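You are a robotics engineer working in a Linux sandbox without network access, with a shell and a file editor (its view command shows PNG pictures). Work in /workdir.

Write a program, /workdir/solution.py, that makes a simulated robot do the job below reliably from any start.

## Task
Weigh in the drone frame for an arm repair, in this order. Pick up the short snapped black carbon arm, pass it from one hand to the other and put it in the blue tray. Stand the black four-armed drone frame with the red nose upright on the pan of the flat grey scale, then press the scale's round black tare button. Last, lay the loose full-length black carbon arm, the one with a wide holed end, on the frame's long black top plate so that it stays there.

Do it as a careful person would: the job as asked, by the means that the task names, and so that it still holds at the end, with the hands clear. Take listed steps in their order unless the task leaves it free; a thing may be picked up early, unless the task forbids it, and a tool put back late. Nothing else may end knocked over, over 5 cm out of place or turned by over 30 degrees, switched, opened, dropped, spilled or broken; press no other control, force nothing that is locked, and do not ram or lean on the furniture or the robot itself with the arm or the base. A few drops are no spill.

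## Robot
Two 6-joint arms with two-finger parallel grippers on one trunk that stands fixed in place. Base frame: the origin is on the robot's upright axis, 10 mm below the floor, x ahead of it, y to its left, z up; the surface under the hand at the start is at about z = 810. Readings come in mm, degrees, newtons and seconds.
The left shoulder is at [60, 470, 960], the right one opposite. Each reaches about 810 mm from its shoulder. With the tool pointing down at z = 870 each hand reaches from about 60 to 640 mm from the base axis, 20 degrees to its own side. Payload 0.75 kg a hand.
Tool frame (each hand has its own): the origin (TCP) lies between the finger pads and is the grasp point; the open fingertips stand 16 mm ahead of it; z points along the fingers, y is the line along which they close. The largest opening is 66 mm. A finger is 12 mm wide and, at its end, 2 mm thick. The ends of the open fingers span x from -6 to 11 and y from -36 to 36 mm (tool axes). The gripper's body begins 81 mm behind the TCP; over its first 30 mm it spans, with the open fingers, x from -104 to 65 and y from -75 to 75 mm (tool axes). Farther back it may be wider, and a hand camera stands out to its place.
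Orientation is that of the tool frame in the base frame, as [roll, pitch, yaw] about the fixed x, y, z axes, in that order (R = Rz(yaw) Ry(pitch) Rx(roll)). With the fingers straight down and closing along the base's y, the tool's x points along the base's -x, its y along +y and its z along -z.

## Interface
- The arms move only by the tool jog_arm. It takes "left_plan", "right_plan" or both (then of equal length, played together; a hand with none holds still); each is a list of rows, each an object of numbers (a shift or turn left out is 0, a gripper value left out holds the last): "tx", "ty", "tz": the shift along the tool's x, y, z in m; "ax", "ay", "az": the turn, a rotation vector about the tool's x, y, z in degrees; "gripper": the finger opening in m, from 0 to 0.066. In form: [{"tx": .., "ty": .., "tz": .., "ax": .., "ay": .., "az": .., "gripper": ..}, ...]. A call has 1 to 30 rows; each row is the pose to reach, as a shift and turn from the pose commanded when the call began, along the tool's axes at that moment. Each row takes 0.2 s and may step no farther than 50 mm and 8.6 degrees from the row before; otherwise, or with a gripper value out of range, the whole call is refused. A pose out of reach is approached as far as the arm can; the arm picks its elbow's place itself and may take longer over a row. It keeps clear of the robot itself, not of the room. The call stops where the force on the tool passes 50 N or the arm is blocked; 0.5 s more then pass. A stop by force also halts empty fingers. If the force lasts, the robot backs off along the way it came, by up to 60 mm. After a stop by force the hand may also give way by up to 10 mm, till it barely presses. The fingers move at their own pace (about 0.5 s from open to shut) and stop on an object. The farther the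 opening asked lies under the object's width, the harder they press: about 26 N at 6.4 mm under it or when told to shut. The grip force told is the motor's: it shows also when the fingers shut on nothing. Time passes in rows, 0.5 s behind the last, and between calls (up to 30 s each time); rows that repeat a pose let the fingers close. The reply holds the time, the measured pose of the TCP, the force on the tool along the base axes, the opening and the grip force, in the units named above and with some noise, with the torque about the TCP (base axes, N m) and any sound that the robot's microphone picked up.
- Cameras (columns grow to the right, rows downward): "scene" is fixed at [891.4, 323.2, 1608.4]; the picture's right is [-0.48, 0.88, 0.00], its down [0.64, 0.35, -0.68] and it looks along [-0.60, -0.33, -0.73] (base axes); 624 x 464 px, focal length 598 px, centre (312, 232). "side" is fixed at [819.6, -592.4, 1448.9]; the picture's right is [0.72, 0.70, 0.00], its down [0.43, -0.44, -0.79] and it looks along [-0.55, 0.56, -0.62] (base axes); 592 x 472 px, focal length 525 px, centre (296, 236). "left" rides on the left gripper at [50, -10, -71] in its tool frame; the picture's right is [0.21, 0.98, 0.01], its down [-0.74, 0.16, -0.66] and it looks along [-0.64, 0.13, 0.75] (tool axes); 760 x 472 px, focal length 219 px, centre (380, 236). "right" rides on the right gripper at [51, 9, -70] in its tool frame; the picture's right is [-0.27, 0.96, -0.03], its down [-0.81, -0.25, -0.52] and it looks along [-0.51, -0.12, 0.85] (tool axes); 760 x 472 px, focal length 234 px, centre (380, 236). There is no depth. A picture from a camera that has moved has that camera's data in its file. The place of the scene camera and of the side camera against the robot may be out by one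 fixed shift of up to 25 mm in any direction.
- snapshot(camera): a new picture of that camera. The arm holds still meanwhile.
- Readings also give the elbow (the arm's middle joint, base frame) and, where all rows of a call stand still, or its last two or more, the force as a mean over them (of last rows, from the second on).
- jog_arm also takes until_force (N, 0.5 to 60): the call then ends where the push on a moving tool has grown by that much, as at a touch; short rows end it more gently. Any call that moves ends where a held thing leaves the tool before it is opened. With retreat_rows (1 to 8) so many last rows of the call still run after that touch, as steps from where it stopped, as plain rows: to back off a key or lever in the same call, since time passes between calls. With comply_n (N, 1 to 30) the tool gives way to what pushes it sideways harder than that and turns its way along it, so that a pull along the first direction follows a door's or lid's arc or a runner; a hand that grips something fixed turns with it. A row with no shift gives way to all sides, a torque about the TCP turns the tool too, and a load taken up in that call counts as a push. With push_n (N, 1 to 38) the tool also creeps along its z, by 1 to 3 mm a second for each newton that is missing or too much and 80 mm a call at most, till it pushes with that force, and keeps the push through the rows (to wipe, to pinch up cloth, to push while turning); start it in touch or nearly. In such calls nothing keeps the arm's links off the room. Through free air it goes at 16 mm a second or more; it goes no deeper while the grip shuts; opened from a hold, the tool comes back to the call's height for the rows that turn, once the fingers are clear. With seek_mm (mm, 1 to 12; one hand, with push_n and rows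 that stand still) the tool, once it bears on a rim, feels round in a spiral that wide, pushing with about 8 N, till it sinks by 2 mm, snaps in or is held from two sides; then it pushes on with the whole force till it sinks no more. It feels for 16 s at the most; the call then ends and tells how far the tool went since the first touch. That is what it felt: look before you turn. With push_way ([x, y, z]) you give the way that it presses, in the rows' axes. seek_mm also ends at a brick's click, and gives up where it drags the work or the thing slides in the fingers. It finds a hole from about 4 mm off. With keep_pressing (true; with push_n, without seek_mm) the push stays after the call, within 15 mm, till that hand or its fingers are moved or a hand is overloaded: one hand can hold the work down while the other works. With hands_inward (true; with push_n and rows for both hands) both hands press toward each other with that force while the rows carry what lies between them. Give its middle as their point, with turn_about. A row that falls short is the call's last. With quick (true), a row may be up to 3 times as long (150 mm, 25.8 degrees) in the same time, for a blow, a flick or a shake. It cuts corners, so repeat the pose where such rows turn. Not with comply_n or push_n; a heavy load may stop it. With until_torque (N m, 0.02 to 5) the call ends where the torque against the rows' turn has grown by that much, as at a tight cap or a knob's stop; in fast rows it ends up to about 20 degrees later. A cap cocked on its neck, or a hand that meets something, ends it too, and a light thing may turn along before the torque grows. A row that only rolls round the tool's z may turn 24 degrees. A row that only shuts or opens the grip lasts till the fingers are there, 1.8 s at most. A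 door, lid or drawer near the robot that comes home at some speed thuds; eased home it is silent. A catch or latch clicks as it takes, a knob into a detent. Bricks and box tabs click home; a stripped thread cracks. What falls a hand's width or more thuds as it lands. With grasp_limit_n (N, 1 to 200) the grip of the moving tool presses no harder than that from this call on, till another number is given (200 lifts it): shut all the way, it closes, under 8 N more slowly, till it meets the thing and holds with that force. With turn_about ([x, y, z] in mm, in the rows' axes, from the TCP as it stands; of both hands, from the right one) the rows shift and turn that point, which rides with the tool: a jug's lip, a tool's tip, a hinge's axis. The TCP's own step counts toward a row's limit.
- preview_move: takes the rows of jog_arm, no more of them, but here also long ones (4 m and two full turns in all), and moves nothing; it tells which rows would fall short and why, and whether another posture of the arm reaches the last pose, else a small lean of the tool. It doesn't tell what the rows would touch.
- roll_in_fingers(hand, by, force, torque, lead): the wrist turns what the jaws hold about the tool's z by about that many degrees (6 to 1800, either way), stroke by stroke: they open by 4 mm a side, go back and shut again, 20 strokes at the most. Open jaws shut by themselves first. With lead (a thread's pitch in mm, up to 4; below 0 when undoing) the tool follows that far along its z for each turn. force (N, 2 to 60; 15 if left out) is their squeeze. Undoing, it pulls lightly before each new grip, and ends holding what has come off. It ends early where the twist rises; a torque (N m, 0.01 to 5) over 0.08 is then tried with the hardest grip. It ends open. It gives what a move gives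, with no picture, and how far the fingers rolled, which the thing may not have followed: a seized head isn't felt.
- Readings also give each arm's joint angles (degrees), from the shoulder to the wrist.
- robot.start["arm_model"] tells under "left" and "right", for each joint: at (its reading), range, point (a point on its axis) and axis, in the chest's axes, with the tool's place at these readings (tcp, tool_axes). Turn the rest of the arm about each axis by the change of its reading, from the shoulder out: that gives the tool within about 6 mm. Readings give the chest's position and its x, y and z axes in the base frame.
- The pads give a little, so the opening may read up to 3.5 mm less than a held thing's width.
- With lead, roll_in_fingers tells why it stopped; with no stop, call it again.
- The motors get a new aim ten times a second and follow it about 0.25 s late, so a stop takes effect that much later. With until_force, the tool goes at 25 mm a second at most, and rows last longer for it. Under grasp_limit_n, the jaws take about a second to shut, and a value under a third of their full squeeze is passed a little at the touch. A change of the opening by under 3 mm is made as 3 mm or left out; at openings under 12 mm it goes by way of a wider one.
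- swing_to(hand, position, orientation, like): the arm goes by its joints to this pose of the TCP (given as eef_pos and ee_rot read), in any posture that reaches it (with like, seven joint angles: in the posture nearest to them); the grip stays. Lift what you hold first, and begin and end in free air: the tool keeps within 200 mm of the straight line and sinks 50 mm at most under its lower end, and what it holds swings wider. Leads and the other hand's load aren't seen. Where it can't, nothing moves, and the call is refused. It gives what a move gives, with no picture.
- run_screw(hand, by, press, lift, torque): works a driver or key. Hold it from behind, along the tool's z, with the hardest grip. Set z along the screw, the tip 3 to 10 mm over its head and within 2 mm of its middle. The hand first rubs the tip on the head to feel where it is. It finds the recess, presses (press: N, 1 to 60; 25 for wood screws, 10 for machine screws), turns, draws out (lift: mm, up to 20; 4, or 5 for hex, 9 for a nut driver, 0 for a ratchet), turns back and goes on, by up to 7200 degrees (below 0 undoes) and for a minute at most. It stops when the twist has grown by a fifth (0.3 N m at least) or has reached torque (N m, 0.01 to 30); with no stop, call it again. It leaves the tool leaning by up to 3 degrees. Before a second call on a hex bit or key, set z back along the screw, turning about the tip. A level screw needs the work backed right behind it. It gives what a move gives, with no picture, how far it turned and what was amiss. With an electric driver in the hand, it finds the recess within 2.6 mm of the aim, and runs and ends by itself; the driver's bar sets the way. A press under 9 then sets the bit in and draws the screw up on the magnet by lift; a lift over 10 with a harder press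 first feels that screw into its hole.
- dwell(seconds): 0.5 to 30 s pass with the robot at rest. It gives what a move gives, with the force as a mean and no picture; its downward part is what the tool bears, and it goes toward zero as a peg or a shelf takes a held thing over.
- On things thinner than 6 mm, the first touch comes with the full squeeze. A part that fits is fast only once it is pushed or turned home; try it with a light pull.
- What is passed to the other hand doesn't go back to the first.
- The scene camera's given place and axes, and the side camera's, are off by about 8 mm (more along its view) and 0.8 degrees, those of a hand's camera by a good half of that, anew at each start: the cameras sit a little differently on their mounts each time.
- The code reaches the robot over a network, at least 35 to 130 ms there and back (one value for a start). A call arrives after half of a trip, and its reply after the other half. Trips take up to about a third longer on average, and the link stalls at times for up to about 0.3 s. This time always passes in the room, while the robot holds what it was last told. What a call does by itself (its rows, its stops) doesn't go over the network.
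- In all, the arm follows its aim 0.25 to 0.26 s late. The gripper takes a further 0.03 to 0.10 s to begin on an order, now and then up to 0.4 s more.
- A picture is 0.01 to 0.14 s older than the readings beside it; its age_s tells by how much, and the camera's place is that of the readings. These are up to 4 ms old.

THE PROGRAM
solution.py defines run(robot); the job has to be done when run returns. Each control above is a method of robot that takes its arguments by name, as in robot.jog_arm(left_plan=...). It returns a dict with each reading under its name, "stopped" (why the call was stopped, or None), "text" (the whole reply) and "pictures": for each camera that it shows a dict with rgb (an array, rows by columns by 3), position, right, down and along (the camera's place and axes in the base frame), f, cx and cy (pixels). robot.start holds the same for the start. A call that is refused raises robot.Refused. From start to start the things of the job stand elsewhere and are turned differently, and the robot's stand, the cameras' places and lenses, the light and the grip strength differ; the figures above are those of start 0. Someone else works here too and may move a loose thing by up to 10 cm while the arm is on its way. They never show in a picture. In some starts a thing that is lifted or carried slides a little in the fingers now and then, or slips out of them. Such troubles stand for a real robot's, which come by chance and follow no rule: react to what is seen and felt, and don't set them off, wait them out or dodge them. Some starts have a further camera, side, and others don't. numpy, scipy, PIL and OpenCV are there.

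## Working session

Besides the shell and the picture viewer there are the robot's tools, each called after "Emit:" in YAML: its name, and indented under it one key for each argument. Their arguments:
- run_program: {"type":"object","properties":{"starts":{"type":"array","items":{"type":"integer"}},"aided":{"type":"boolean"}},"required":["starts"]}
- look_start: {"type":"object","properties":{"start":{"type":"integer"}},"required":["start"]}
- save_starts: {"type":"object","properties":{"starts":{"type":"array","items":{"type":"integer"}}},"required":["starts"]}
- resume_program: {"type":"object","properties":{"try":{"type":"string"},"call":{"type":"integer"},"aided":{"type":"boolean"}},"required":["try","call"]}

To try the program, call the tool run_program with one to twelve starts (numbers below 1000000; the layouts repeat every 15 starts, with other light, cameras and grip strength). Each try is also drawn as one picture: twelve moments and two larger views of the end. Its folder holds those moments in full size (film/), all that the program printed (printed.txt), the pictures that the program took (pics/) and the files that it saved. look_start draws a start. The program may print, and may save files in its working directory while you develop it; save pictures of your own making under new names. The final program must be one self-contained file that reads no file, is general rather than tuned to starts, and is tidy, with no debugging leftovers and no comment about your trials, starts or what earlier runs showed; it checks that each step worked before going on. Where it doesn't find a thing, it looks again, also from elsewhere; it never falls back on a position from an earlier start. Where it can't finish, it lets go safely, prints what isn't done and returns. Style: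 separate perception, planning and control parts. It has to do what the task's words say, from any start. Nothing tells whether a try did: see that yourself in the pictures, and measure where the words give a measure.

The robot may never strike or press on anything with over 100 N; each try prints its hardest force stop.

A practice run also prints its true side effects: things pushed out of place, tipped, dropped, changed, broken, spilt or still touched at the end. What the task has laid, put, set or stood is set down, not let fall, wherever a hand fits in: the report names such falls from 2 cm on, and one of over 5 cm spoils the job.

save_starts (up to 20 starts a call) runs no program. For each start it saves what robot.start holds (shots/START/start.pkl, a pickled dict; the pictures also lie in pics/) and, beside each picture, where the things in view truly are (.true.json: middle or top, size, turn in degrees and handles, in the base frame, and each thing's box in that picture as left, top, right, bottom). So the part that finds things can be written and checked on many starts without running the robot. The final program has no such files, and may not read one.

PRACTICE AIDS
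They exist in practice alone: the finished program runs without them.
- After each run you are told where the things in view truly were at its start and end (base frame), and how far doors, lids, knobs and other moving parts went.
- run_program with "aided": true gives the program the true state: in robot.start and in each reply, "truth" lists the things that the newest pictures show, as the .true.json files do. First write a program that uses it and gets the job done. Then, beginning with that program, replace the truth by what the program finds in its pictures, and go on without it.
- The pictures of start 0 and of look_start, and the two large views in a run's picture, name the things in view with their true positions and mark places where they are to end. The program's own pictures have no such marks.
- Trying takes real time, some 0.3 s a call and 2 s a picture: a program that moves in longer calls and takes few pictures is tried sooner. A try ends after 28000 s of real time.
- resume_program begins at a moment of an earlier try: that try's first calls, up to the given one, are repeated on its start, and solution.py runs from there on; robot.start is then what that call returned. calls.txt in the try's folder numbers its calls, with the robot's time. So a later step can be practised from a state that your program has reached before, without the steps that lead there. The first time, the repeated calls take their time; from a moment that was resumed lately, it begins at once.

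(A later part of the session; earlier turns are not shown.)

```bash
cd /workdir/dev; cat parts/00_head.py parts/10_geometry.py parts/20_models.py
```

```text
"""Weigh in a drone frame for an arm repair.

The snapped arm is passed from hand to hand into the blue tray, the frame is stood on the scale,
the scale is tared, and the spare arm is laid on the frame's top plate.

Perception fits the outlines of the things to the pictures and feeds every fit into one
least-squares estimate, which yields the places and sizes of the things, the height of the bench,
and the errors of the cameras and of the arms' readings. Planning chooses hands and poses from
that estimate. Control moves the soft arms. The job checks each step and repeats it where a thing
was moved, has slid or has slipped out.
"""

import contextlib
import itertools
from dataclasses import dataclass, field, replace
from functools import partial

import cv2
import numpy as np
from scipy import linalg, ndimage
from scipy.spatial.transform import Rotation

HANDS = ("right", "left")
OTHER_HAND = {"right": "left", "left": "right"}


# ======================================================================
# Geometry (millimetres and degrees; poses are 4 x 4 matrices)
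# ======================================================================

def rotation(vector):
    return cv2.Rodrigues(np.radians(np.asarray(vector, float)))[0]


def rotation_vector(matrix):
    return np.degrees(Rotation.from_matrix(matrix).as_rotvec())


def pose(axes=None, place=(0, 0, 0)):
    result = np.eye(4)
    if axes is not None:
        result[:3, :3] = axes
    result[:3, 3] = place
    return result


def flat_pose(x, y, z, yaw):
    return pose(rotation([0, 0, yaw]), [x, y, z])


def small_motion(values):
    """The pose of three shifts and a rotation vector."""
    return pose(rotation(values[3:6]), values[:3])


def inverse(frame):
    return pose(frame[:3, :3].T, -frame[:3, :3].T @ frame[:3, 3])


def apply(frame, points):
    return np.asarray(points, float) @ frame[:3, :3].T + frame[:3, 3]


def shifted(frame, shift):
    return pose(frame[:3, :3], frame[:3, 3] + shift)


def raised(frame, height):
    return shifted(frame, [0, 0, height])


def withdrawn(tool, distance):
    return shifted(tool, -distance * tool[:3, 2])


def heading(vector):
    return float(np.degrees(np.arctan2(vector[1], vector[0])))


def yaw_of(frame):
    return heading(frame[:2, 0])


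def wrapped(angle):
    return (angle + 180.0) % 360.0 - 180.0


def unit(vectors):
    return vectors / np.maximum(np.linalg.norm(vectors, axis=-1, keepdims=True), 1e-9)


def separation(a, b):
    """Distance and angle between two poses."""
    return (float(np.linalg.norm(a[:3, 3] - b[:3, 3])),
            float(np.linalg.norm(rotation_vector(a[:3, :3].T @ b[:3, :3]))))


def alike(a, b, distance, angle):
    return bool(np.less(separation(a, b), (distance, angle)).all())


def between(a, b, share):
    turn = rotation_vector(a[:3, :3].T @ b[:3, :3])
    return pose(a[:3, :3] @ rotation(turn * share), a[:3, 3] + share * (b[:3, 3] - a[:3, 3]))


def eased_shares(steps):
    """Shares of a way that start and end gently, none longer than one of so many even steps."""
    return (1 - np.cos(np.linspace(0, np.pi, int(1.5 * steps) + 3)[1:])) / 2


def mirrored(half):
    """A counter-clockwise outline from its half at y >= 0, given along growing x."""
    half = np.array(half, float)
    return np.vstack([half * [1, -1], half[::-1]])


def rounded_box(length, width, radius=0.01, middle=(0, 0)):
    corners = []
    for quarter, signs in enumerate([(1, 1), (-1, 1), (-1, -1), (1, -1)]):
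        angles = np.radians(90 * quarter + np.linspace(0, 90, 7 if radius > 1 else 2))
        centre = np.array(signs) * [length / 2 - radius, width / 2 - radius]
        corners.append(centre + radius * np.column_stack([np.cos(angles), np.sin(angles)]))
    return np.vstack(corners) + middle


def at_height(outline, z):
    return np.column_stack([outline, np.broadcast_to(z, len(outline))])


def placed(outline, x, y, yaw):
    return apply(flat_pose(x, y, 0, yaw), at_height(outline, 0.0))[:, :2]


def along_outline(outline, step):
    """Evenly spaced points of a counter-clockwise outline, and their outward normals."""
    ring = np.vstack([outline, outline[:1]])
    run = np.r_[0, np.cumsum(np.linalg.norm(np.diff(ring, axis=0), axis=1))]
    count = max(8, round(run[-1] / step))

    def at(offset):
        stations = ((np.arange(count) + 0.5) * run[-1] / count + offset) % run[-1]
        return np.column_stack([np.interp(stations, run, ring[:, k]) for k in (0, 1)])

    tangents = unit(at(1.0) - at(-1.0))
    return at(0.0), np.column_stack([tangents[:, 1], -tangents[:, 0]])


# ======================================================================
# Models of the things and of the robot
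# ======================================================================

@dataclass
class Slab:
    """An upright prism. Its contrast is 1 if darker than its ground, -1 if lighter, 0 if it only hides."""
    outline: np.ndarray
    low: float
    high: float
    contrast: int = 1
    step: float = 3.0
    foot_inset: float = 0.0
    shadowed: bool = False

    def __post_init__(self):
        points, self.normals = along_outline(self.outline, self.step)
        self.top = at_height(points, self.high)
        self.foot = at_height(points - self.foot_inset * self.normals, self.low)
        self.corners = np.vstack([at_height(self.outline, self.low), at_height(self.outline, self.high)])

    def inside(self, point):
        """How far a point lies within the outline, seen from above."""
        return cv2.pointPolygonTest(self.outline.astype(np.float32), tuple(point[:2]), True)


@dataclass
class Shape:
    """The nominal form of a thing, with its origin on the surface under its middle."""
    slabs: list
    search_heights: tuple
    search_cell: float
    sure_support: float
    search_colour: tuple = (0.33, 0.33, 0.33)
    glossy: bool = False
    exactness: float = 1.0

    def __post_init__(self):
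        self.corners = np.vstack([slab.corners for slab in self.slabs])
        self.height = self.corners[:, 2].max()
        self.radius = np.linalg.norm(self.corners[:, :2], axis=1).max()


SNAPPED, SPARE, FRAME, SCALE, TRAY = "snapped arm", "spare arm", "drone frame", "scale", "tray"
PIECES = (SNAPPED, SPARE)
CARBON = (*PIECES, FRAME)

CARBON_THICKNESS = 5.0
SNAPPED_OUTLINE = mirrored([(-38.3, 3.2), (-31.5, 7.35), (-17, 7.25), (-3.5, 6.5), (12, 5.8), (27, 5.35), (32, 3.5),
                            (34.5, 0.8)])
ARM_OUTLINE = mirrored([(-62.5, 3.3), (-55, 7.5), (-27.5, 6.5), (-0.5, 5.6), (16.5, 6.3), (24.5, 8.5),
                        (30.5, 12), (33.5, 12.7), (37.5, 12), (41.5, 12.7), (45.5, 11.7), (61, 2.5), (62.5, 0.5)])
FRAME_ARMS = [(-35.5, 56.8, 128), (-35.5, -56.8, -128), (53.1, 56.8, 52), (53.1, -56.8, -52)]
FRAME_HUB = np.array([8.8, 0.0, 0.0])
TOP_PLATE_MIDDLE = np.array([-12.0, 0.0, 32.3])
TOP_PLATE_HALF_SIZE = np.array([53.5, 21.5])
FRAME_NOSE = Slab(rounded_box(42, 42, middle=(60, 0)), 0, 46, contrast=0)
FRAME_SOCKET = Slab(rounded_box(20, 14, middle=(-70, -4)), 20, 37, contrast=0)
PAN_MIDDLE = np.array([18.0, 0.0, 18.0])
BUTTON_TOP = np.array([-86.0, -55.0, 21.0])
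BUTTON_TRAVEL = 2.0
BUTTON = Slab(rounded_box(18, 18, 8.99, BUTTON_TOP[:2]), 18, 20.5, step=4)
DISPLAY_MIDDLE = np.array([-86.0, 0.0, 18.3])
DIGIT_LENGTH, UNIT_LENGTH = 10.0, 18.5
TRAY_FLOOR = np.array([0.0, 0.0, 4.0])
TRAY_HALF_FLOOR = np.array([100.0, 55.0])

SHAPES = {
    FRAME: Shape([Slab(placed(ARM_OUTLINE, *arm), 4, 9, step=4) for arm in FRAME_ARMS]
                 + [Slab(rounded_box(126, 44, middle=(-5, 0)), 0, 33, contrast=0),
                    Slab(rounded_box(70, 60, middle=FRAME_HUB[:2]), 0, 18, contrast=0),
                    FRAME_NOSE, FRAME_SOCKET], search_heights=(4, 9), search_cell=3.0, sure_support=0.8),
    TRAY: Shape([Slab(rounded_box(210, 120, 8), 0, 22, step=7, foot_inset=3)],
                search_heights=(2, 22), search_cell=5.0, sure_support=0.8, search_colour=(1, 0, -1)),
    SCALE: Shape([Slab(rounded_box(220, 170, 20), 14.5, 17.5, step=7, shadowed=True), BUTTON,
                  Slab(rounded_box(24, 60, middle=DISPLAY_MIDDLE[:2]), 18.2, 18.3, contrast=-1, step=7)],
                 search_heights=(17, 17), search_cell=2.5, sure_support=0.7, glossy=True),
    SPARE: Shape([Slab(ARM_OUTLINE, 0, CARBON_THICKNESS)],
                 search_heights=(0, 5), search_cell=2.0, sure_support=0.84),
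    SNAPPED: Shape([Slab(SNAPPED_OUTLINE, 0, CARBON_THICKNESS, step=2)],
                   search_heights=(0, 5), search_cell=2.0, sure_support=0.82, exactness=0.6),
}
# What a thing can rest on: the middle of that surface and half its size.
SURFACES = {SCALE: (np.array([0.0, 0.0, PAN_MIDDLE[2]]), np.array([110.0, 85.0])),
            TRAY: (TRAY_FLOOR, TRAY_HALF_FLOOR),
            FRAME: (TOP_PLATE_MIDDLE, TOP_PLATE_HALF_SIZE)}

BEARER = {SNAPPED: TRAY, FRAME: SCALE, SPARE: FRAME}
BALANCE_POINT = {SNAPPED: np.array([-3.0, 0.0, 0.0]), SPARE: np.array([8.0, 0.0, 0.0])}

WIDEST_GAP = 66.0
OPEN_GAP = {SNAPPED: 34.0, SPARE: 34.0, FRAME: WIDEST_GAP, SCALE: 0.0}
GRIPPED_WIDTH = {SNAPPED: (6, 19), SPARE: (6, 19), FRAME: (25, 52)}
FINGER_END = np.array([(0, 0, 16), (8.5, 0, 16), (0, 1.8, 16), (8.5, 1.8, 16),
                       (-19.2, 1.4, -24), (19.4, 1.4, -24), (-19.2, 18.3, -24), (16.9, 18.3, -24)])
FINGER_HULL = np.array([(-3, -1.5, 17.5), (10, -1.5, 17.5), (-3, 3.5, 17.5), (10, 3.5, 17.5),
                        (-32, -1.5, -50), (31, -1.5, -50), (-32, 32, -50), (31, 32, -50),
                        (-32, -1.5, -90), (-32, 45, -90), (18, -1.5, -90), (18, 45, -90)])
FINGER_TIP = np.array([(-6, 0, 16), (8.5, 0, 16)], float)


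def box_corners(xs, ys, zs):
    return np.array(list(itertools.product(xs, ys, zs)), float)


HAND_BODY = [box_corners((-40, 45), (-76, 76), (-125, -81)),
             box_corners((-106, -30), (-28, 28), (-150, -81)),
             box_corners((30, 75), (-30, 30), (-111, -58))]

HAND_CORNERS = np.vstack([box_corners([-104], (-25, 0, 25), [-100]), box_corners((-40, 20), (-75, 75), [-81]),
                          box_corners([68], (-20, 20), [-64])])
BOARD_FRONT, BOARD_TOP = 180.0, 830.0  # of the board that carries the arms


def both_fingers(points, gap):
    return [(points + [0, gap / 2, 0]) * [1, side, 1] for side in (1, -1)]


class Kinematics:
    """An arm with waist, shoulder, elbow and a three-axis wrist, from the robot's arm model."""

    def __init__(self, model, chest):
        self.used = [k for k, axis in enumerate(model["axis"]) if np.any(axis)]
        self.limits = np.array(model["range"])[self.used]
        self.points = apply(chest, np.array(model["point"])[self.used])
        self.axes = unit(np.array(model["axis"])[self.used]) @ chest[:3, :3].T
        self.tool = chest @ pose(Rotation.from_matrix(np.transpose(model["tool_axes"])).as_matrix(), model["tcp"])
        self.tool, self.points, self.axes = self.chain(-np.array(model["at"])[self.used])
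        self.shoulder, elbow, wrist = self.points[[1, 2, 4]]
        self.upper_arm, self.forearm = elbow - self.shoulder, wrist - elbow
        self.length = np.linalg.norm(self.upper_arm) + np.linalg.norm(self.forearm)
        self.wrist_in_tool = apply(inverse(self.tool), wrist)

    def chain(self, joints):
        """The tool's pose, and a point and the direction of every joint's axis."""
        link, points, axes = np.eye(4), [], []
        for point, axis, angle in zip(self.points, self.axes, joints):
            points.append(link[:3, :3] @ point + link[:3, 3])
            axes.append(link[:3, :3] @ axis)
            turn = rotation(axis * angle)
            link = link @ pose(turn, point - turn @ point)
        return link @ self.tool, np.array(points), np.array(axes)

    def forward(self, joints):
        return self.chain(joints)[0]

    def levers(self, joints):
        """The lever, in metres, with which a weight at the tool turns each joint forward."""
        tool, points, axes = self.chain(joints)
        return -np.cross(axes, tool[:3, 3] - points)[:, 2] / 1000

    def spare_reach(self, tool):
        return self.length - np.linalg.norm(apply(tool, self.wrist_in_tool) - self.shoulder)

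    def backward(self, tool, reserve=0.0):
        """Joint angles for a pose with the elbow up. Where it is too far, all reach but a reserve is used."""
        def angle_about(axis, start, end):
            return np.degrees(np.arctan2(axis @ np.cross(start, end), start @ end - (axis @ start) * (axis @ end)))

        axes = self.axes
        span = apply(tool, self.wrist_in_tool) - self.shoulder
        upper, fore = np.linalg.norm(self.upper_arm), np.linalg.norm(self.forearm)
        reach = min(np.linalg.norm(span), self.length - reserve)
        bend = np.degrees(np.arccos(np.clip((reach ** 2 - upper ** 2 - fore ** 2) / (2 * upper * fore), -1, 1)))
        waist = angle_about(axes[0], np.cross(axes[1], [0, 0, 1]), span)
        elbow = bend - angle_about(axes[2], self.upper_arm, self.forearm)
        swivel, fold = rotation(axes[0] * waist), rotation(axes[2] * elbow)
        shoulder = angle_about(axes[1], self.upper_arm + fold @ self.forearm, swivel.T @ span)
        rest = (swivel @ rotation(axes[1] * shoulder) @ fold).T @ tool[:3, :3] @ self.tool[:3, :3].T
        pointing = rest @ axes[5]
        roll = angle_about(axes[3], np.cross(axes[4], axes[5]), pointing)
        rest = rotation(-axes[3] * roll) @ rest
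        pitch = angle_about(axes[4], axes[5], rest @ axes[5])
        twist = angle_about(axes[5], axes[4], rotation(-axes[4] * pitch) @ rest @ axes[4])
        return np.array([waist, shoulder, elbow, roll, pitch, twist])
```

```bash
cd /workdir/dev; cat parts/30_vision.py
```

```text
# ======================================================================
# Perception, part 1: outlines in one picture
# ======================================================================

SHAPE_ERROR = np.array([0.35, 0.35, 0.35, 0.3, 0.3, 0.2, 1.0])


def sample(image, pixels, order=1):
    return ndimage.map_coordinates(image, [pixels[..., 1], pixels[..., 0]], order=order, mode="nearest")


class Picture:
    """A picture, the pose told for its camera, the pose believed, and a mask of what is hidden."""

    def __init__(self, name, data):
        self.name = name
        self.colour = cv2.GaussianBlur(np.asarray(data["rgb"], np.float32), (0, 0), 0.7)
        self.grey = self.colour.mean(axis=2)
        self.focal = data["f"]
        self.centre = np.array([data["cx"], data["cy"]]) - 0.5
        axes = Rotation.from_matrix(np.column_stack([data["right"], data["down"], data["along"]]))
        self.told = pose(axes.as_matrix(), data["position"])
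        self.camera = self.told
        self.hidden = self.blank()
        self.postures = {}

    def blank(self):
        return np.zeros(self.grey.shape, np.uint8)

    def local(self, points):
        return (points - self.camera[:3, 3]) @ self.camera[:3, :3]

    def project(self, points):
        local = self.local(points)
        return np.clip(local[..., :2] / np.maximum(local[..., 2:], 0.5) * self.focal + self.centre, -3e4, 3e4)

    def shows(self, points):
        pixels = self.project(points)
        inside = ((pixels > 3) & (pixels < np.array(self.grey.shape[::-1]) - 4)).all(axis=-1)
        return inside & (self.local(points)[..., 2] > 15) & (sample(self.hidden, pixels, 0) == 0)

    def colours(self, points):
        """The colours of those of the points that are in view."""
        pixels = self.project(points[self.shows(points)])
        return np.column_stack([sample(self.colour[..., k], pixels) for k in range(3)]) + 1.0

    def draw_hull(self, mask, points, near=4.0):
        depth = self.local(points)[:, 2] - near
        if (depth <= 0).all():
            return
        cuts = [a + (b - a) * da / (da - db) for a, da in zip(points[depth > 0], depth[depth > 0])
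                for b, db in zip(points[depth <= 0], depth[depth <= 0])]
        pixels = self.project(np.vstack([points[depth > 0], *cuts]))
        cv2.fillConvexPoly(mask, cv2.convexHull(pixels.round().astype(np.int32)), 1)

    def draw_slabs(self, mask, slabs, frame):
        for slab in slabs:
            corners = apply(frame, slab.corners)
            if slab.contrast == 0 or self.local(corners)[:, 2].min() < 5:
                self.draw_hull(mask, corners)
                continue
            foot, top = np.split(self.project(corners).round().astype(np.int32), 2)
            for face in [foot, top, *np.stack([foot, top, np.roll(top, 1, 0), np.roll(foot, 1, 0)], axis=1)]:
                cv2.fillPoly(mask, [face], 1)
        return mask

    def rectified(self, frame, half_size, cell):
        """The colours on the x-y plane of a frame (rows along y), and where they are in view."""
        xs, ys = [np.arange(-round(half / cell), round(half / cell) + 1) * cell for half in half_size]
        grid = np.meshgrid(xs, ys)
        points = apply(frame, np.dstack([*grid, np.zeros_like(grid[0])]))
        pixels = self.project(points).astype(np.float32)
        colours = cv2.remap(self.colour, pixels[..., 0], pixels[..., 1], cv2.INTER_LINEAR,
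                            borderMode=cv2.BORDER_REPLICATE)
        return colours, self.shows(points), points


def slab_contour(picture, shape, frame):
    """Silhouette points in the thing's axes, their dark-to-light normals, and the share in view."""
    own = picture.draw_slabs(picture.blank(), [slab for slab in shape.slabs if slab.contrast == 0], frame)
    eye = np.linalg.solve(frame, picture.camera[:, 3])[:3]
    points, normals = [], []
    for slab in shape.slabs:
        if slab.contrast == 0:
            continue
        top, foot = picture.project(apply(frame, slab.top)), picture.project(apply(frame, slab.foot))
        onward = at_height(slab.normals[:, ::-1] * [-0.1, 0.1], 0.0)
        outward = unit(picture.project(apply(frame, slab.top + onward)) - top)[:, ::-1] * [-1, 1]
        facing = ((foot - top) * outward).sum(axis=1, keepdims=True) > 0
        usable = sample(own, np.where(facing, foot, top), 0) == 0
        if slab.shadowed:
            toward_eye = (unit(eye - slab.top)[:, :2] * slab.normals).sum(axis=1)
            usable &= (toward_eye < 0.1) | (toward_eye > 0.3)
            outward[toward_eye > 0.3] *= -1
        points.append(np.where(facing, slab.foot, slab.top)[usable])
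        normals.append(slab.contrast * outward[usable])
    points, normals = np.vstack(points), np.vstack(normals)
    shown = picture.shows(apply(frame, points))
    return points[shown], normals[shown], shown.sum() / max(len(shown), 1)


def finger_contour(picture, gap, frame):
    """The same for the ends of the fingers, in the tool's axes."""
    points, normals = [], []
    for corners in both_fingers(FINGER_END, gap):
        pixels = picture.project(apply(frame, corners))
        hull = cv2.convexHull(pixels.astype(np.float32), returnPoints=False).ravel()
        for a, b in zip(hull, np.roll(hull, -1)):
            if max(corners[a, 2], corners[b, 2]) > 0 and np.linalg.norm(corners[a] - corners[b]) > 4:
                normal = unit(pixels[b] - pixels[a])[::-1] * [1, -1]
                points.append(corners[a] + np.linspace(0.12, 0.88, 11)[:, None] * (corners[b] - corners[a]))
                normals += [normal * np.sign(normal @ (pixels[a] - pixels.mean(axis=0)))] * 11
    return np.vstack(points), np.array(normals), 1.0


def find_edges(picture, pixels, normals, reach):
    """How far along each normal the steepest rise of brightness lies, and where there is one."""
    stations = np.arange(-reach - 0.75, reach + 0.76, 0.25)
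    profiles = sample(picture.grey, pixels[:, None] + normals[:, None] * stations[:, None])
    rises = profiles[:, 6:] - profiles[:, :-6]
    offsets = stations[3:-3]
    peaks = (rises[:, 1:-1] >= rises[:, :-2]) & (rises[:, 1:-1] > rises[:, 2:])
    merit = peaks * rises[:, 1:-1] / (profiles[:, 4:-4] + 30) * (1 - 0.5 * (offsets[1:-1] / reach) ** 2)
    best = merit.argmax(axis=1) + 1
    before, peak, after = (rises[np.arange(len(best)), best + k] for k in (-1, 0, 1))
    fraction = np.clip(0.5 * (after - before) / np.maximum(2 * peak - before - after, 1e-6), -1, 1)
    return offsets[best] + 0.25 * fraction, (merit.max(axis=1) > 0) & (peak > 6)


@dataclass
class Fit:
    """A fitted outline. The weight matrix whitens errors of shift, turn and width in the thing's axes."""
    frame: np.ndarray
    width: float
    weight: np.ndarray
    support: float
    shown: float
    convincing: bool = False

    @property
    def merit(self):
        return self.support * self.shown ** 0.25


def sized(frame, size=0.0, width=0.0):
    """A frame that also enlarges a shape, and widens it further, by so many percent."""
    return frame @ np.diag([*((1 + size / 100) * np.array([1, 1 + width / 100, 1])), 1])


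def fit_outline(picture, contour, start, spread, size=0.0, reach=3.0):
    """Pull a contour onto the picture's edges from a pose about `reach` millimetres off."""
    prior = np.diag(np.r_[spread, 0.4] ** -2.0)
    state = np.zeros(8)
    per_mm = picture.focal / max(picture.local(start[:3, 3])[2], 60)
    for window in np.geomspace(np.clip(reach * per_mm, 3, 14), 2.5, 7):
        frame = sized(start @ small_motion(state), size, state[6])
        points, normals, shown = contour(frame)
        if len(points) < 15:
            return None
        offsets, found = find_edges(picture, picture.project(apply(frame, points)), normals, window)
        local = picture.local(apply(frame, points))
        pull = np.column_stack([normals, -(normals * local[:, :2]).sum(axis=1) / local[:, 2]])
        pull = (pull * picture.focal / local[:, 2:]) @ picture.camera[:3, :3].T @ frame[:3, :3]
        jacobian = np.column_stack([pull, np.radians(np.cross(points, pull)), pull[:, 1] * points[:, 1] / 100,
                                    np.ones(len(pull))])
        misses = offsets - state[7]
        noise = np.hypot(0.35, 0.2 * np.linalg.norm(pull, axis=1))
        weights = found / (noise ** 2 + (misses * 2.5 / window) ** 2) * min(1.0, 40 / len(points))
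        information = jacobian.T @ (jacobian * weights[:, None])
        state += np.linalg.solve(information + prior, jacobian.T @ (weights * misses) - prior @ state)
    information = information[:7, :7] - np.outer(information[7, :7], information[7, :7]) / (information + prior)[7, 7]
    values, vectors = np.linalg.eigh(np.linalg.solve(np.eye(7) + information * SHAPE_ERROR ** 2, information))
    support = float(np.mean(found * np.exp(-(misses / (3 * noise)) ** 2)))
    return Fit(start @ small_motion(state), state[6], (vectors * np.sqrt(np.abs(values))).T, support, shown)


def best_contrast(picture, contour, frames):
    """Of many similar poses, the one whose contour best parts dark from light."""
    points, normals, _ = contour(frames[len(frames) // 2])
    pixels = picture.project(np.einsum("fij,pj->fpi", frames[:, :3, :3], points) + frames[:, None, :3, 3])
    level = np.log(cv2.GaussianBlur(picture.grey, (0, 0), 1.2) + 15)
    steps = sample(level, pixels + 2.5 * normals, 0) - sample(level, pixels - 2.5 * normals, 0)
    return frames[np.tanh(steps / 0.6).sum(axis=1).argmax()]


def edge_directions(picture, shape, middle, half_size):
    """Edge normals from above, as complex numbers: near edges at a thing's foot, far edges at its top."""
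    total = 0
    for height, side in zip(shape.search_heights, (1, -1)):
        plane = pose(place=np.add(middle, [0, 0, height]))
        colours, shown, points = picture.rectified(plane, half_size, shape.search_cell)
        level = cv2.GaussianBlur(np.log(colours + 15) @ np.float32(shape.search_colour), (0, 0), 1.0)
        if shape.glossy:
            level = 3 * (level - cv2.GaussianBlur(level, (0, 0), 1.5))
        slopes = np.dstack(np.gradient(level)[::-1])
        steepness = np.linalg.norm(slopes, axis=2)
        chosen = side * (slopes * (picture.camera[:2, 3] - points[..., :2])).sum(axis=2) > 0
        strength = steepness / np.hypot(ndimage.maximum_filter(steepness, 7), 0.04)
        total += (unit(slopes) @ [1, 1j]) ** (1 + shape.glossy) * strength * chosen * ndimage.binary_erosion(shown)
    return total, points


def propose_places(picture, shape, middle, half_size, yaws, count):
    """The likeliest poses of a thing that lies flat, at the height of `middle`, in a region around it."""
    def planes(values):
        return np.dstack([values.real, values.imag]).astype(np.float32)

    cell = shape.search_cell
    margin = int(shape.radius / cell) + 2
    directions, points = edge_directions(picture, shape, middle, np.add(half_size, margin * cell))
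    edged = [slab for slab in shape.slabs if slab.contrast]
    outline = np.vstack([slab.top[:, :2] for slab in edged]) @ [1, 1j]
    normals = np.vstack([slab.normals * slab.contrast for slab in edged]) @ [1, 1j]
    scores = []
    for turn in np.exp(1j * np.radians(yaws)):
        cells = np.round(outline * turn / cell) + margin * (1 + 1j)
        template = np.zeros((2 * margin + 1, 2 * margin + 1), complex)
        np.add.at(template, (cells.imag.astype(int), cells.real.astype(int)), (normals * turn) ** (1 + shape.glossy))
        scores.append(cv2.matchTemplate(planes(directions), planes(template / len(normals)), cv2.TM_CCORR))
    best, best_yaw = np.max(scores, axis=0), np.argmax(scores, axis=0)
    places = []
    while len(places) < count and best.max() > 0.12:
        row, column = np.unravel_index(best.argmax(), best.shape)
        places.append(flat_pose(*points[row + margin, column + margin, :2], middle[2], yaws[best_yaw[row, column]]))
        cv2.circle(best, (int(column), int(row)), int(25 / cell), 0, -1)
    return places


def red_share(picture, frame):
    """How much of the frame's nose and battery socket look red if it stands at this pose."""
    share = 0.0
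    for slab in (FRAME_NOSE, FRAME_SOCKET):
        red, green, blue = picture.colour[picture.draw_slabs(picture.blank(), [slab], frame) > picture.hidden].T
        share += np.sum((red > 1.7 * np.maximum(green, blue)) & (red > 45)) / max(len(red), 20)
    return share


def lettering_length(picture, frame):
    """The length of the writing on the display of a scale at this pose, or None if it is not legible."""
    cell = 0.5
    colours, shown, _ = picture.rectified(frame @ pose(place=DISPLAY_MIDDLE), (9.5, 27.5), cell)
    grey = colours.mean(axis=2) + 1
    ink = (1 - grey / ndimage.grey_closing(grey, 15)) * shown
    columns = ndimage.uniform_filter1d(ink, 5, axis=1).max(axis=1)
    if shown.mean(axis=1).min() < 0.6 or columns.max() < 0.08:
        return None
    return cell * np.ptp(np.flatnonzero(columns > 0.45 * columns.max()))


def turned_end_for_end(name, frame):
    hub = FRAME_HUB if name == FRAME else np.zeros(3)
    return frame @ flat_pose(*(2 * hub), 180)


def nose_lead(picture, frame):
    """How much better the red parts fit a frame at this pose than one that faces the other way."""
    return red_share(picture, frame) - red_share(picture, turned_end_for_end(FRAME, frame))


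def has_right_colours(picture, name, frame):
    """Whether the inside of a fitted outline has the thing's colour, compared with its surroundings."""
    slabs = SHAPES[name].slabs[:4 if name == FRAME else 1]
    rim = np.vstack([slab.top for slab in slabs])
    outward = at_height(np.vstack([slab.normals for slab in slabs]), 0.0)
    depths = (4,) if name in CARBON else (15, 35, 55)
    inside = picture.colours(apply(frame, np.vstack([rim - depth * outward for depth in depths])))
    around = picture.colours(apply(frame, rim + (depths[0] + 8) * outward))
    if min(len(inside), len(around)) < 8:
        return False
    ratios = inside / np.percentile(around, 70, axis=0)
    ratio, blue_share = np.median(ratios, axis=0), np.mean(ratios[:, 2] > 1.25 * ratios[:, 0] + 0.03)
    if name == TRAY:
        return blue_share > 0.3 and np.mean(ratios[:, 2] < 0.9 * ratios.max(axis=1)) < 0.05
    if name == SCALE:
        return 0.3 < ratio.mean() < 1.2 and ratio.max() < 1.3 * ratio.min()
    return ratio.mean() < 0.6 and blue_share < 0.6


def stands_out(picture, name, frame):
    """Whether a fitted arm has lighter ground beyond both ends and sides, unlike a part of something larger."""
    slab = SHAPES[name].slabs[0]
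    inside = picture.colours(apply(frame, slab.top * [0.8, 0, 1]))
    (back, right), (front, left) = slab.outline.min(axis=0), slab.outline.max(axis=0)
    spots = np.array([[back - 9, 0, 2], [front + 12, 0, 2], [-15, right - 6, 2], [-15, left + 6, 2]])
    patches = [picture.colours(apply(frame, spot + box_corners((-3, 0, 3), (-2, 2), [0]))) for spot in spots]
    if not all(len(patch) for patch in [inside, *patches[:2]]):
        return False
    grounds = [np.median(patch) for patch in patches if len(patch)]
    return min(grounds) > max(1.5 * np.median(inside), 0.55 * np.median(grounds))
```

```bash
cd /workdir/dev; cat parts/40_estimator.py parts/50_world.py parts/60_eyes.py
```

```text
# ======================================================================
# Perception, part 2: one least-squares estimate from all that was seen and felt
# ======================================================================

class Evidence:
    """A whitened error as a function of some unknowns, linearised anew when these have moved."""

    def __init__(self, keys, error):
        self.keys, self.error = keys, error
        self.origin = self.value = self.jacobian = None

    def linearised(self, estimator):
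        columns = np.concatenate([estimator.columns[key] for key in self.keys])
        now = estimator.state[columns]
        if self.origin is None or np.abs(now - self.origin).max() > 0.7:
            self.origin, self.value = now, self.error()
            self.jacobian = np.zeros((len(self.value), len(columns)))
            for k, column in enumerate(columns):
                estimator.state[column] += 1e-3
                self.jacobian[:, k] = (self.error() - self.value) / 1e-3
                estimator.state[column] = now[k]
        return columns, self.value + self.jacobian @ (now - self.origin), self.jacobian


class Estimator:
    """Named unknowns, each zero with a given spread at first, fitted to all evidence."""

    def __init__(self):
        self.columns, self.evidence = {}, []
        self.state, self.spread = np.zeros(0), np.zeros(0)

    def __getitem__(self, key):
        return self.state[self.columns[key]]

    def unknown(self, spread, key=None):
        key = len(self.columns) if key is None else key
        self.columns[key] = len(self.state) + np.arange(len(spread))
        self.state, self.spread = np.r_[self.state, np.zeros(len(spread))], np.r_[self.spread, spread]
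        return key

    def _normal_equations(self):
        matrix, gradient = np.diag(self.spread ** -2), self.state / self.spread ** 2
        for evidence in self.evidence:
            columns, value, jacobian = evidence.linearised(self)
            trust = 1.0 if evidence is self.evidence[-1] else 1 / (1 + value @ value / 30)
            matrix[np.ix_(columns, columns)] += trust * jacobian.T @ jacobian
            gradient[columns] += trust * jacobian.T @ value
        return linalg.cho_factor(matrix), gradient

    def surprise(self, evidence):
        """The squared distance, in standard deviations, of new evidence from what is expected."""
        columns, value, jacobian = evidence.linearised(self)
        spread_out = np.zeros((len(self.state), len(value)))
        spread_out[columns] = jacobian.T
        expected = spread_out.T @ linalg.cho_solve(self._normal_equations()[0], spread_out)
        return float(value @ np.linalg.solve(expected + np.eye(len(value)), value))

    def offer(self, evidence, limit=30.0):
        """Take the evidence in unless it contradicts what is known."""
        if self.surprise(evidence) > limit:
            return False
        self.evidence.append(evidence)
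        for _ in range(8):
            step = linalg.cho_solve(*self._normal_equations())
            self.state -= step
            if np.abs(step).max() < 0.2:
                break
        return True


# ======================================================================
# Perception, part 3: the belief about the robot and the things
# ======================================================================

BENCH_GUESS = 805.0
ARM_SPREAD = [1.5, 1.5, 1.5, 3, 3, 3, 15, 15, 15, 1.5]
PLAY_SPREAD = [0.12, 0.15, 0.15, 0.25, 0.25, 0.25]
HAND_MOUNT_SPREAD = [2.8, 2.8, 5.6, 0.45, 0.45, 0.45]
FIXED_MOUNT_SPREAD = [15, 15, 18, 0.9, 0.9, 0.9]
FLAT_SPREAD = [200, 200, 0.5, 0.4, 0.4, 90]
LEANING_SPREAD = [200, 200, 10, 8, 12, 90]
HELD_SPREAD = [2.5, 1, 2.5, 5, 4, 3]
SLID_SPREAD = [10, 1.5, 7, 8, 16, 5]
MISJUDGED_SPREAD = [20, 20, 20, 10, 16, 10]


@dataclass
class Posture:
    """An arm's readings at one moment, and the unknown play of its joints there."""
    hand: str
    told: np.ndarray
    joints: np.ndarray
    gap: float
    play: int


@dataclass
class Place:
    """A thing's pose over the bench or in a hand: a first guess, and the unknown that corrects it."""
    guess: np.ndarray
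    correction: int
    hand: str = None


def read_pose(reply, hand):
    axes = Rotation.from_euler("xyz", reply[f"{hand}_ee_rot"], degrees=True).as_matrix()
    return pose(axes, reply[f"{hand}_eef_pos"])


class World:
    """Where the hands, the cameras and the things truly are, as far as is known."""

    def __init__(self, start):
        chest = pose(np.transpose(start["chest axes"]), start["chest position"])
        self.kinematics = {hand: Kinematics(start["arm_model"][hand], chest) for hand in HANDS}
        self.estimate = Estimator()
        self.postures, self.brackets, self.places, self.released = {}, {}, {}, {}
        self.handled, self.unconfirmed = set(), set()
        self.estimate.unknown([25], "bench")
        for name in SHAPES:
            self.estimate.unknown([2, 2], name)
        for camera in start["pictures"]:
            self.estimate.unknown(HAND_MOUNT_SPREAD if camera in HANDS else FIXED_MOUNT_SPREAD, (camera, "mount"))
        for hand in HANDS:
            self.estimate.unknown(ARM_SPREAD, hand)
            self.brackets[hand] = inverse(read_pose(start, hand)) @ Picture(hand, start["pictures"][hand]).told
            self._note_posture(hand, read_pose(start, hand), start[f"{hand}_finger_gap"], fresh_play=True)

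    def _note_posture(self, hand, told, gap, fresh_play=False):
        play = self.estimate.unknown(PLAY_SPREAD) if fresh_play else self.postures[hand].play
        self.postures[hand] = Posture(hand, told, self.kinematics[hand].backward(told), gap, play)

    def note_readings(self, reply):
        for hand in HANDS:
            self._note_posture(hand, read_pose(reply, hand), reply[f"{hand}_finger_gap"])

    def note_picture(self, camera, data):
        picture = Picture(camera, data)
        if camera in HANDS:
            told = picture.told @ inverse(self.brackets[camera])
            self._note_posture(camera, told, self.postures[camera].gap, fresh_play=True)
        picture.postures = dict(self.postures)
        return picture

    @property
    def bench(self):
        return BENCH_GUESS + self.estimate["bench"][0]

    def _joint_errors(self, posture, joints):
        errors = self.estimate[posture.hand]
        return errors[:6] + errors[9] * self.kinematics[posture.hand].levers(joints) + self.estimate[posture.play]

    def tool(self, hand, postures=None):
        posture = (postures or self.postures)[hand]
        joints = posture.joints + self._joint_errors(posture, posture.joints)
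        return shifted(self.kinematics[hand].forward(joints), self.estimate[hand][6:9])

    def joints_for(self, hand, tool):
        """What the joints read when the tool truly is at this pose."""
        joints = self.kinematics[hand].backward(shifted(tool, -self.estimate[hand][6:9]), reserve=4.5)
        return joints - self._joint_errors(self.postures[hand], joints)

    def lens(self, hand):
        return self.brackets[hand] @ small_motion(self.estimate[hand, "mount"])

    def camera(self, picture):
        if picture.name in HANDS:
            return self.tool(picture.name, picture.postures) @ self.lens(picture.name)
        return picture.told @ small_motion(self.estimate[picture.name, "mount"])

    def _frame_at(self, place, postures):
        correction = small_motion(self.estimate[place.correction])
        if place.hand:
            return self.tool(place.hand, postures) @ correction @ place.guess
        return raised(place.guess @ correction, self.bench)

    def frame(self, name):
        return self._frame_at(self.places[name], self.postures)

    def point(self, name, local):
        """Where a point of a thing's nominal shape is."""
        return apply(sized(self.frame(name), *self.estimate[name]), local)

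    def holder(self, name):
        return self.places[name].hand if name in self.places else None

    def held_by(self, hand):
        return next((name for name, place in self.places.items() if place.hand == hand), None)

    def grip(self, name):
        """The pose of the tool in the axes of the thing that it holds."""
        return inverse(self.frame(name)) @ self.tool(self.holder(name))

    def surface_under(self, name, point):
        """The height over the bench of whatever would bear a thing at this point."""
        height = 0.0
        for other, (middle, half_size) in SURFACES.items():
            if name in CARBON and other != name and other in self.places and not self.holder(other):
                if (np.abs(apply(inverse(self.frame(other)), point) - middle)[:2] < half_size).all():
                    height = max(height, self.point(other, middle)[2] - self.bench)
        return height

    def rests_on(self, name, middle, half_size):
        """Whether a thing was seen to lie level on this patch of the thing that is to bear it."""
        local = inverse(self.frame(BEARER[name])) @ self.frame(name)
        return (not self.holder(name) and name not in self.unconfirmed and local[2, 2] > 0.98
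                and (np.abs(local[:3, 3] - middle) < [*half_size, 6]).all())

    def _flat_place(self, name, frame):
        guess = flat_pose(*frame[:2, 3], self.surface_under(name, frame[:3, 3]), yaw_of(frame))
        return Place(guess, self.estimate.unknown(FLAT_SPREAD))

    def note_release(self, name):
        self.places[name] = self._flat_place(name, self.frame(name))
        self.released[name] = self.frame(name)
        self.unconfirmed.add(name)

    def note_loss(self, name):
        """A thing is not at its believed place. If it was let go somewhere, that is the best guess again."""
        if name in self.released and not self.holder(name):
            self.places[name] = self._flat_place(name, self.released[name])
        self.unconfirmed.add(name)

    def note_grasp(self, name, hand):
        """The fingers have centred the thing between them and, if it is light, squared it."""
        guess = inverse(self.tool(hand)) @ self.frame(name)
        if name != FRAME:
            guess = pose(rotation(np.degrees(np.cross(guess[:3, 1] * np.sign(guess[1, 1]), [0, 1, 0])))) @ guess
        guess[1, 3] += inverse(guess)[1, 3] / guess[1, 1]
        self.places[name] = Place(guess, self.estimate.unknown(HELD_SPREAD), hand)
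        self.handled.add(name)

    def _offer(self, picture, fit, keys, frame, sizes):
        seen, assumed_size = inverse(picture.camera) @ fit.frame, sizes()[0]

        def error():
            expected = inverse(self.camera(picture)) @ frame()
            size, width = sizes()
            expected[:3, 3] *= (100 + assumed_size) / (100 + size)
            miss = inverse(seen) @ expected
            return fit.weight @ np.r_[miss[:3, 3], rotation_vector(miss[:3, :3]), width - fit.width]

        return self.estimate.offer(Evidence([(picture.name, "mount"), *keys], error))

    def note_fingers(self, picture, fit):
        return self._offer(picture, fit, [], lambda: self.tool(picture.name, picture.postures), lambda: (0, 0))

    def _places_for(self, picture, name, fit):
        """The places that could explain a sighting, the likeliest first. Only a convincing one shows a change."""
        known = self.places.get(name)
        if known and alike(fit.frame, self.frame(name), 120, 30):
            yield known
        if fit.convincing and known and known.hand:
            yield replace(known, correction=self.estimate.unknown(SLID_SPREAD))
            if picture.name == OTHER_HAND[known.hand]:
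                yield replace(known, correction=self.estimate.unknown(MISJUDGED_SPREAD))
        elif fit.convincing:
            yield self._flat_place(name, fit.frame)
            if name in self.handled and any(self.surface_under(name, corner)
                                            for corner in apply(fit.frame, 1.3 * SHAPES[name].corners)):
                yield Place(flat_pose(*fit.frame[:2, 3], 12, yaw_of(fit.frame)), self.estimate.unknown(LEANING_SPREAD))

    def note_sighting(self, picture, name, fit):
        """Take in a fitted outline; returns whether any place of the thing agrees with it."""
        for place in self._places_for(picture, name, fit):
            keys = [name, "bench", place.correction]
            for hand in HANDS:
                if (hand == picture.name) != (hand == place.hand):
                    keys += [hand, picture.postures[hand].play]
            if self._offer(picture, fit, keys, partial(self._frame_at, place, picture.postures),
                           lambda: self.estimate[name]):
                self.places[name] = place
                self.unconfirmed.discard(name)
                return True
        return False

    def robot_hulls(self, picture):
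        """Convex pieces of the robot that may hide something in a picture."""
        for hand, posture in picture.postures.items():
            tool = self.tool(hand, picture.postures)
            yield from (apply(tool, finger) for finger in both_fingers(FINGER_HULL, posture.gap))
            if hand != picture.name:
                yield from (apply(tool, box) for box in HAND_BODY)
                knots = [*self.kinematics[hand].chain(posture.joints)[1][[1, 2, 4]], apply(tool, [0, 0, -130])]
                thickness = box_corners(*[(-30, 30)] * 3)
                yield from (np.vstack([a + thickness, b + thickness]) for a, b in zip(knots, knots[1:]))


# ======================================================================
# Perception, part 4: looking for things
# ======================================================================

WORK_MIDDLE, WORK_HALF_SIZE = (500.0, 0.0), (310.0, 620.0)
NEARBY = 130.0


def motion_grid(*ranges):
    return np.array([small_motion(values) for values in itertools.product(*ranges)])


class Eyes:
    """Takes pictures, finds things in them and tells the world about it."""

    def __init__(self, robot, world):
        self.robot, self.world = robot, world
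        self.fixed = [camera for camera in robot.start["pictures"] if camera not in HANDS]
        self.finger_sightings = dict.fromkeys(HANDS, 0)
        self.sightings = dict.fromkeys(robot.start["pictures"], 0)
        self.false_leads = {name: [] for name in SHAPES}
        self.mount_errors = motion_grid(range(-8, 9), range(-8, 9), range(-14, 15, 2), [0], [0], [0])
        self.slides = motion_grid(range(-20, 21, 2), [-1, 0, 1], range(-12, 13, 3), [0], range(-30, 31, 6), [-3, 0, 3])

    def take(self, camera):
        return self.world.note_picture(camera, self.robot.snapshot(camera=camera)["pictures"][camera])

    def _prepare(self, picture, name):
        """Give the picture its believed camera, and mask what could be taken for part of the thing."""
        picture.camera = self.world.camera(picture)
        mask = picture.blank()
        for hull in self.world.robot_hulls(picture):
            picture.draw_hull(mask, hull)
        for other in self.world.places:
            if other != name and other in CARBON:
                picture.draw_slabs(mask, SHAPES[other].slabs, self.world.frame(other))
        picture.hidden = cv2.dilate(mask, np.ones((5, 5), np.uint8))

    def _check_mount(self, picture):
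        """Learn from the outline of the fingertips how a hand's camera sits."""
        hand = picture.name
        if hand not in HANDS or self.finger_sightings[hand] >= 3 or self.world.held_by(hand):
            return
        picture.camera = self.world.camera(picture)
        contour = partial(finger_contour, picture, picture.postures[hand].gap)
        tools = picture.camera @ self.mount_errors @ inverse(self.world.lens(hand))
        fit = fit_outline(picture, contour, best_contrast(picture, contour, tools), [4, 4, 4, 0.5, 0.5, 0.5, 0.3])
        if fit and fit.support > 0.6:
            self.finger_sightings[hand] += self.world.note_fingers(picture, fit)

    def _fits(self, picture, name, starts):
        """The believable fits from these first guesses."""
        tilt = 10 if name in self.world.handled else 3
        shape, size = SHAPES[name], self.world.estimate[name][0]
        fits = [fit_outline(picture, partial(slab_contour, picture, shape), start, [15, 15, 15, tilt, tilt, 8, 2], size,
                            reach=3.5 * shape.search_cell) for start in starts]
        return [replace(fit, weight=shape.exactness * fit.weight)
                for fit in fits if fit and self._judge(picture, name, fit)]

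    def _doubts(self, name, frame):
        """Reasons against a place: close looks there that showed nothing, and a long way from where it was let go."""
        way = separation(frame, self.world.released.get(name, frame))[0]
        return sum(separation(frame, lead)[0] < 40 for lead in self.false_leads[name]) + way / NEARBY

    def _judge(self, picture, name, fit):
        """Whether a fit is believable; marks it as convincing if it would do as the only evidence."""
        sure = SHAPES[name].sure_support
        held = self.world.holder(name)
        if fit.support < sure - 0.08 or fit.shown < 0.12 or (not held and self._doubts(name, fit.frame) >= 2):
            return False
        if not has_right_colours(picture, name, fit.frame):
            return fit.support > sure + 0.05
        if not held and name in PIECES and not stands_out(picture, name, fit.frame):
            sure = 0.96
        fit.convincing = fit.support > sure and fit.shown > (0.25 if held else 0.45)
        return True

    def _candidates(self, picture, name, middle, half_size):
        """Fits of a thing that is about level, in a region of the bench."""
        shape = SHAPES[name]
        heights = [self.world.bench]
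        if name in self.world.handled:
            heights = [] if self.world.holder(name) else [self.world.bench, self.world.bench + PAN_MIDDLE[2]]
            if all(abs(height - self.world.frame(name)[2, 3]) > 8 for height in heights):
                heights.append(self.world.frame(name)[2, 3])
        yaws = np.arange(0, 360 if name == SPARE else 180, 4 if shape.radius > 100 else 6)
        count = 8 if max(half_size) > 5 * shape.radius else 3
        starts = [start for height in heights
                  for start in propose_places(picture, shape, [*middle, height], half_size, yaws, count)]
        if name != SPARE:
            starts += [turned_end_for_end(name, start) for start in starts]
        return self._fits(picture, name, starts)

    def _fits_nearby(self, picture, name, seen):
        """Fits of a thing that has slid in the fingers or been moved.

        Much resembles a loose piece, so that is sought only if it is lost, or not seen though its place is in view.
        """
        believed, hand = self.world.frame(name), self.world.holder(name)
        contour = partial(slab_contour, picture, SHAPES[name])
        fits = []
        if hand:
            slid = self.world.tool(hand) @ self.slides @ inverse(self.world.grip(name))
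            fits += self._fits(picture, name, [best_contrast(picture, contour, slid)])
        gone = not seen and (name in self.world.unconfirmed or contour(believed)[2] > 0.5)
        if hand != picture.name and (hand or gone or name not in PIECES):
            fits += self._candidates(picture, name, believed[:2, 3], np.full(2, 40.0 if hand else NEARBY))
        return fits

    def _follow(self, picture, name, wanted, seen):
        """Look for a thing at its believed place and, if it is wanted, wherever it may have got to from there."""
        self._prepare(picture, name)
        believed = self.world.frame(name)
        fits = self._fits(picture, name, [believed])
        if wanted and not any(fit.support > 0.92 for fit in fits):
            fits += self._fits_nearby(picture, name, seen)

        def turned_round(fit):
            return separation(fit.frame, believed)[1] > 90

        fits = [fit for fit in fits if not turned_round(fit) or (fit.shown > 0.85 and name != FRAME)]
        fits.sort(key=lambda fit: 0.05 * (turned_round(fit) + separation(fit.frame, believed)[0] / NEARBY) - fit.merit)
        calibrated = self.sightings[picture.name] >= 2
        for fit in fits[:3]:
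            confirming = calibrated and alike(fit.frame, believed, 10, 12) and (wanted or fit.merit > 0.6)
            if (fit.convincing or confirming) and self.world.note_sighting(picture, name, fit):
                self.sightings[picture.name] += fit.convincing
                return True
        return False

    def study(self, pictures, wanted):
        """Measure what the pictures show, searching nearby for the wanted things; returns those seen."""
        seen = set()
        for picture in pictures:
            self._check_mount(picture)
            for name in SHAPES:
                if name in self.world.places and self._follow(picture, name, name in wanted, name in seen):
                    seen.add(name)
        return seen

    def look(self, cameras, wanted):
        return self.study([self.take(camera) for camera in cameras], wanted)

    def display_digits(self, camera):
        """How many digits the scale shows, or None if its display cannot be read."""
        picture = self.take(camera)
        self.study([picture], [SCALE])
        self._prepare(picture, SCALE)
        length = lettering_length(picture, sized(self.world.frame(SCALE), *self.world.estimate[SCALE]))
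        return length and round((length - UNIT_LENGTH) / DIGIT_LENGTH)

    def search(self, pictures, name):
        """Look for a thing all over the bench."""
        finds = []
        for picture in pictures:
            self._prepare(picture, name)
            for fit in self._candidates(picture, name, WORK_MIDDLE, WORK_HALF_SIZE):
                mm_per_pixel = picture.local(fit.frame[:3, 3])[2] / picture.focal
                doubts = self._doubts(name, fit.frame)
                redness = nose_lead(picture, fit.frame) if name == FRAME else 0.0
                if fit.convincing and redness > -0.1 and fit.shown > (0.85 if name in PIECES else 0.5):
                    finds.append((fit.merit + 0.1 * redness - 0.03 * mm_per_pixel - 0.2 * doubts, picture, fit))
        finds.sort(key=lambda find: -find[0])
        return any(self.world.note_sighting(picture, name, fit) for _, picture, fit in finds)
```

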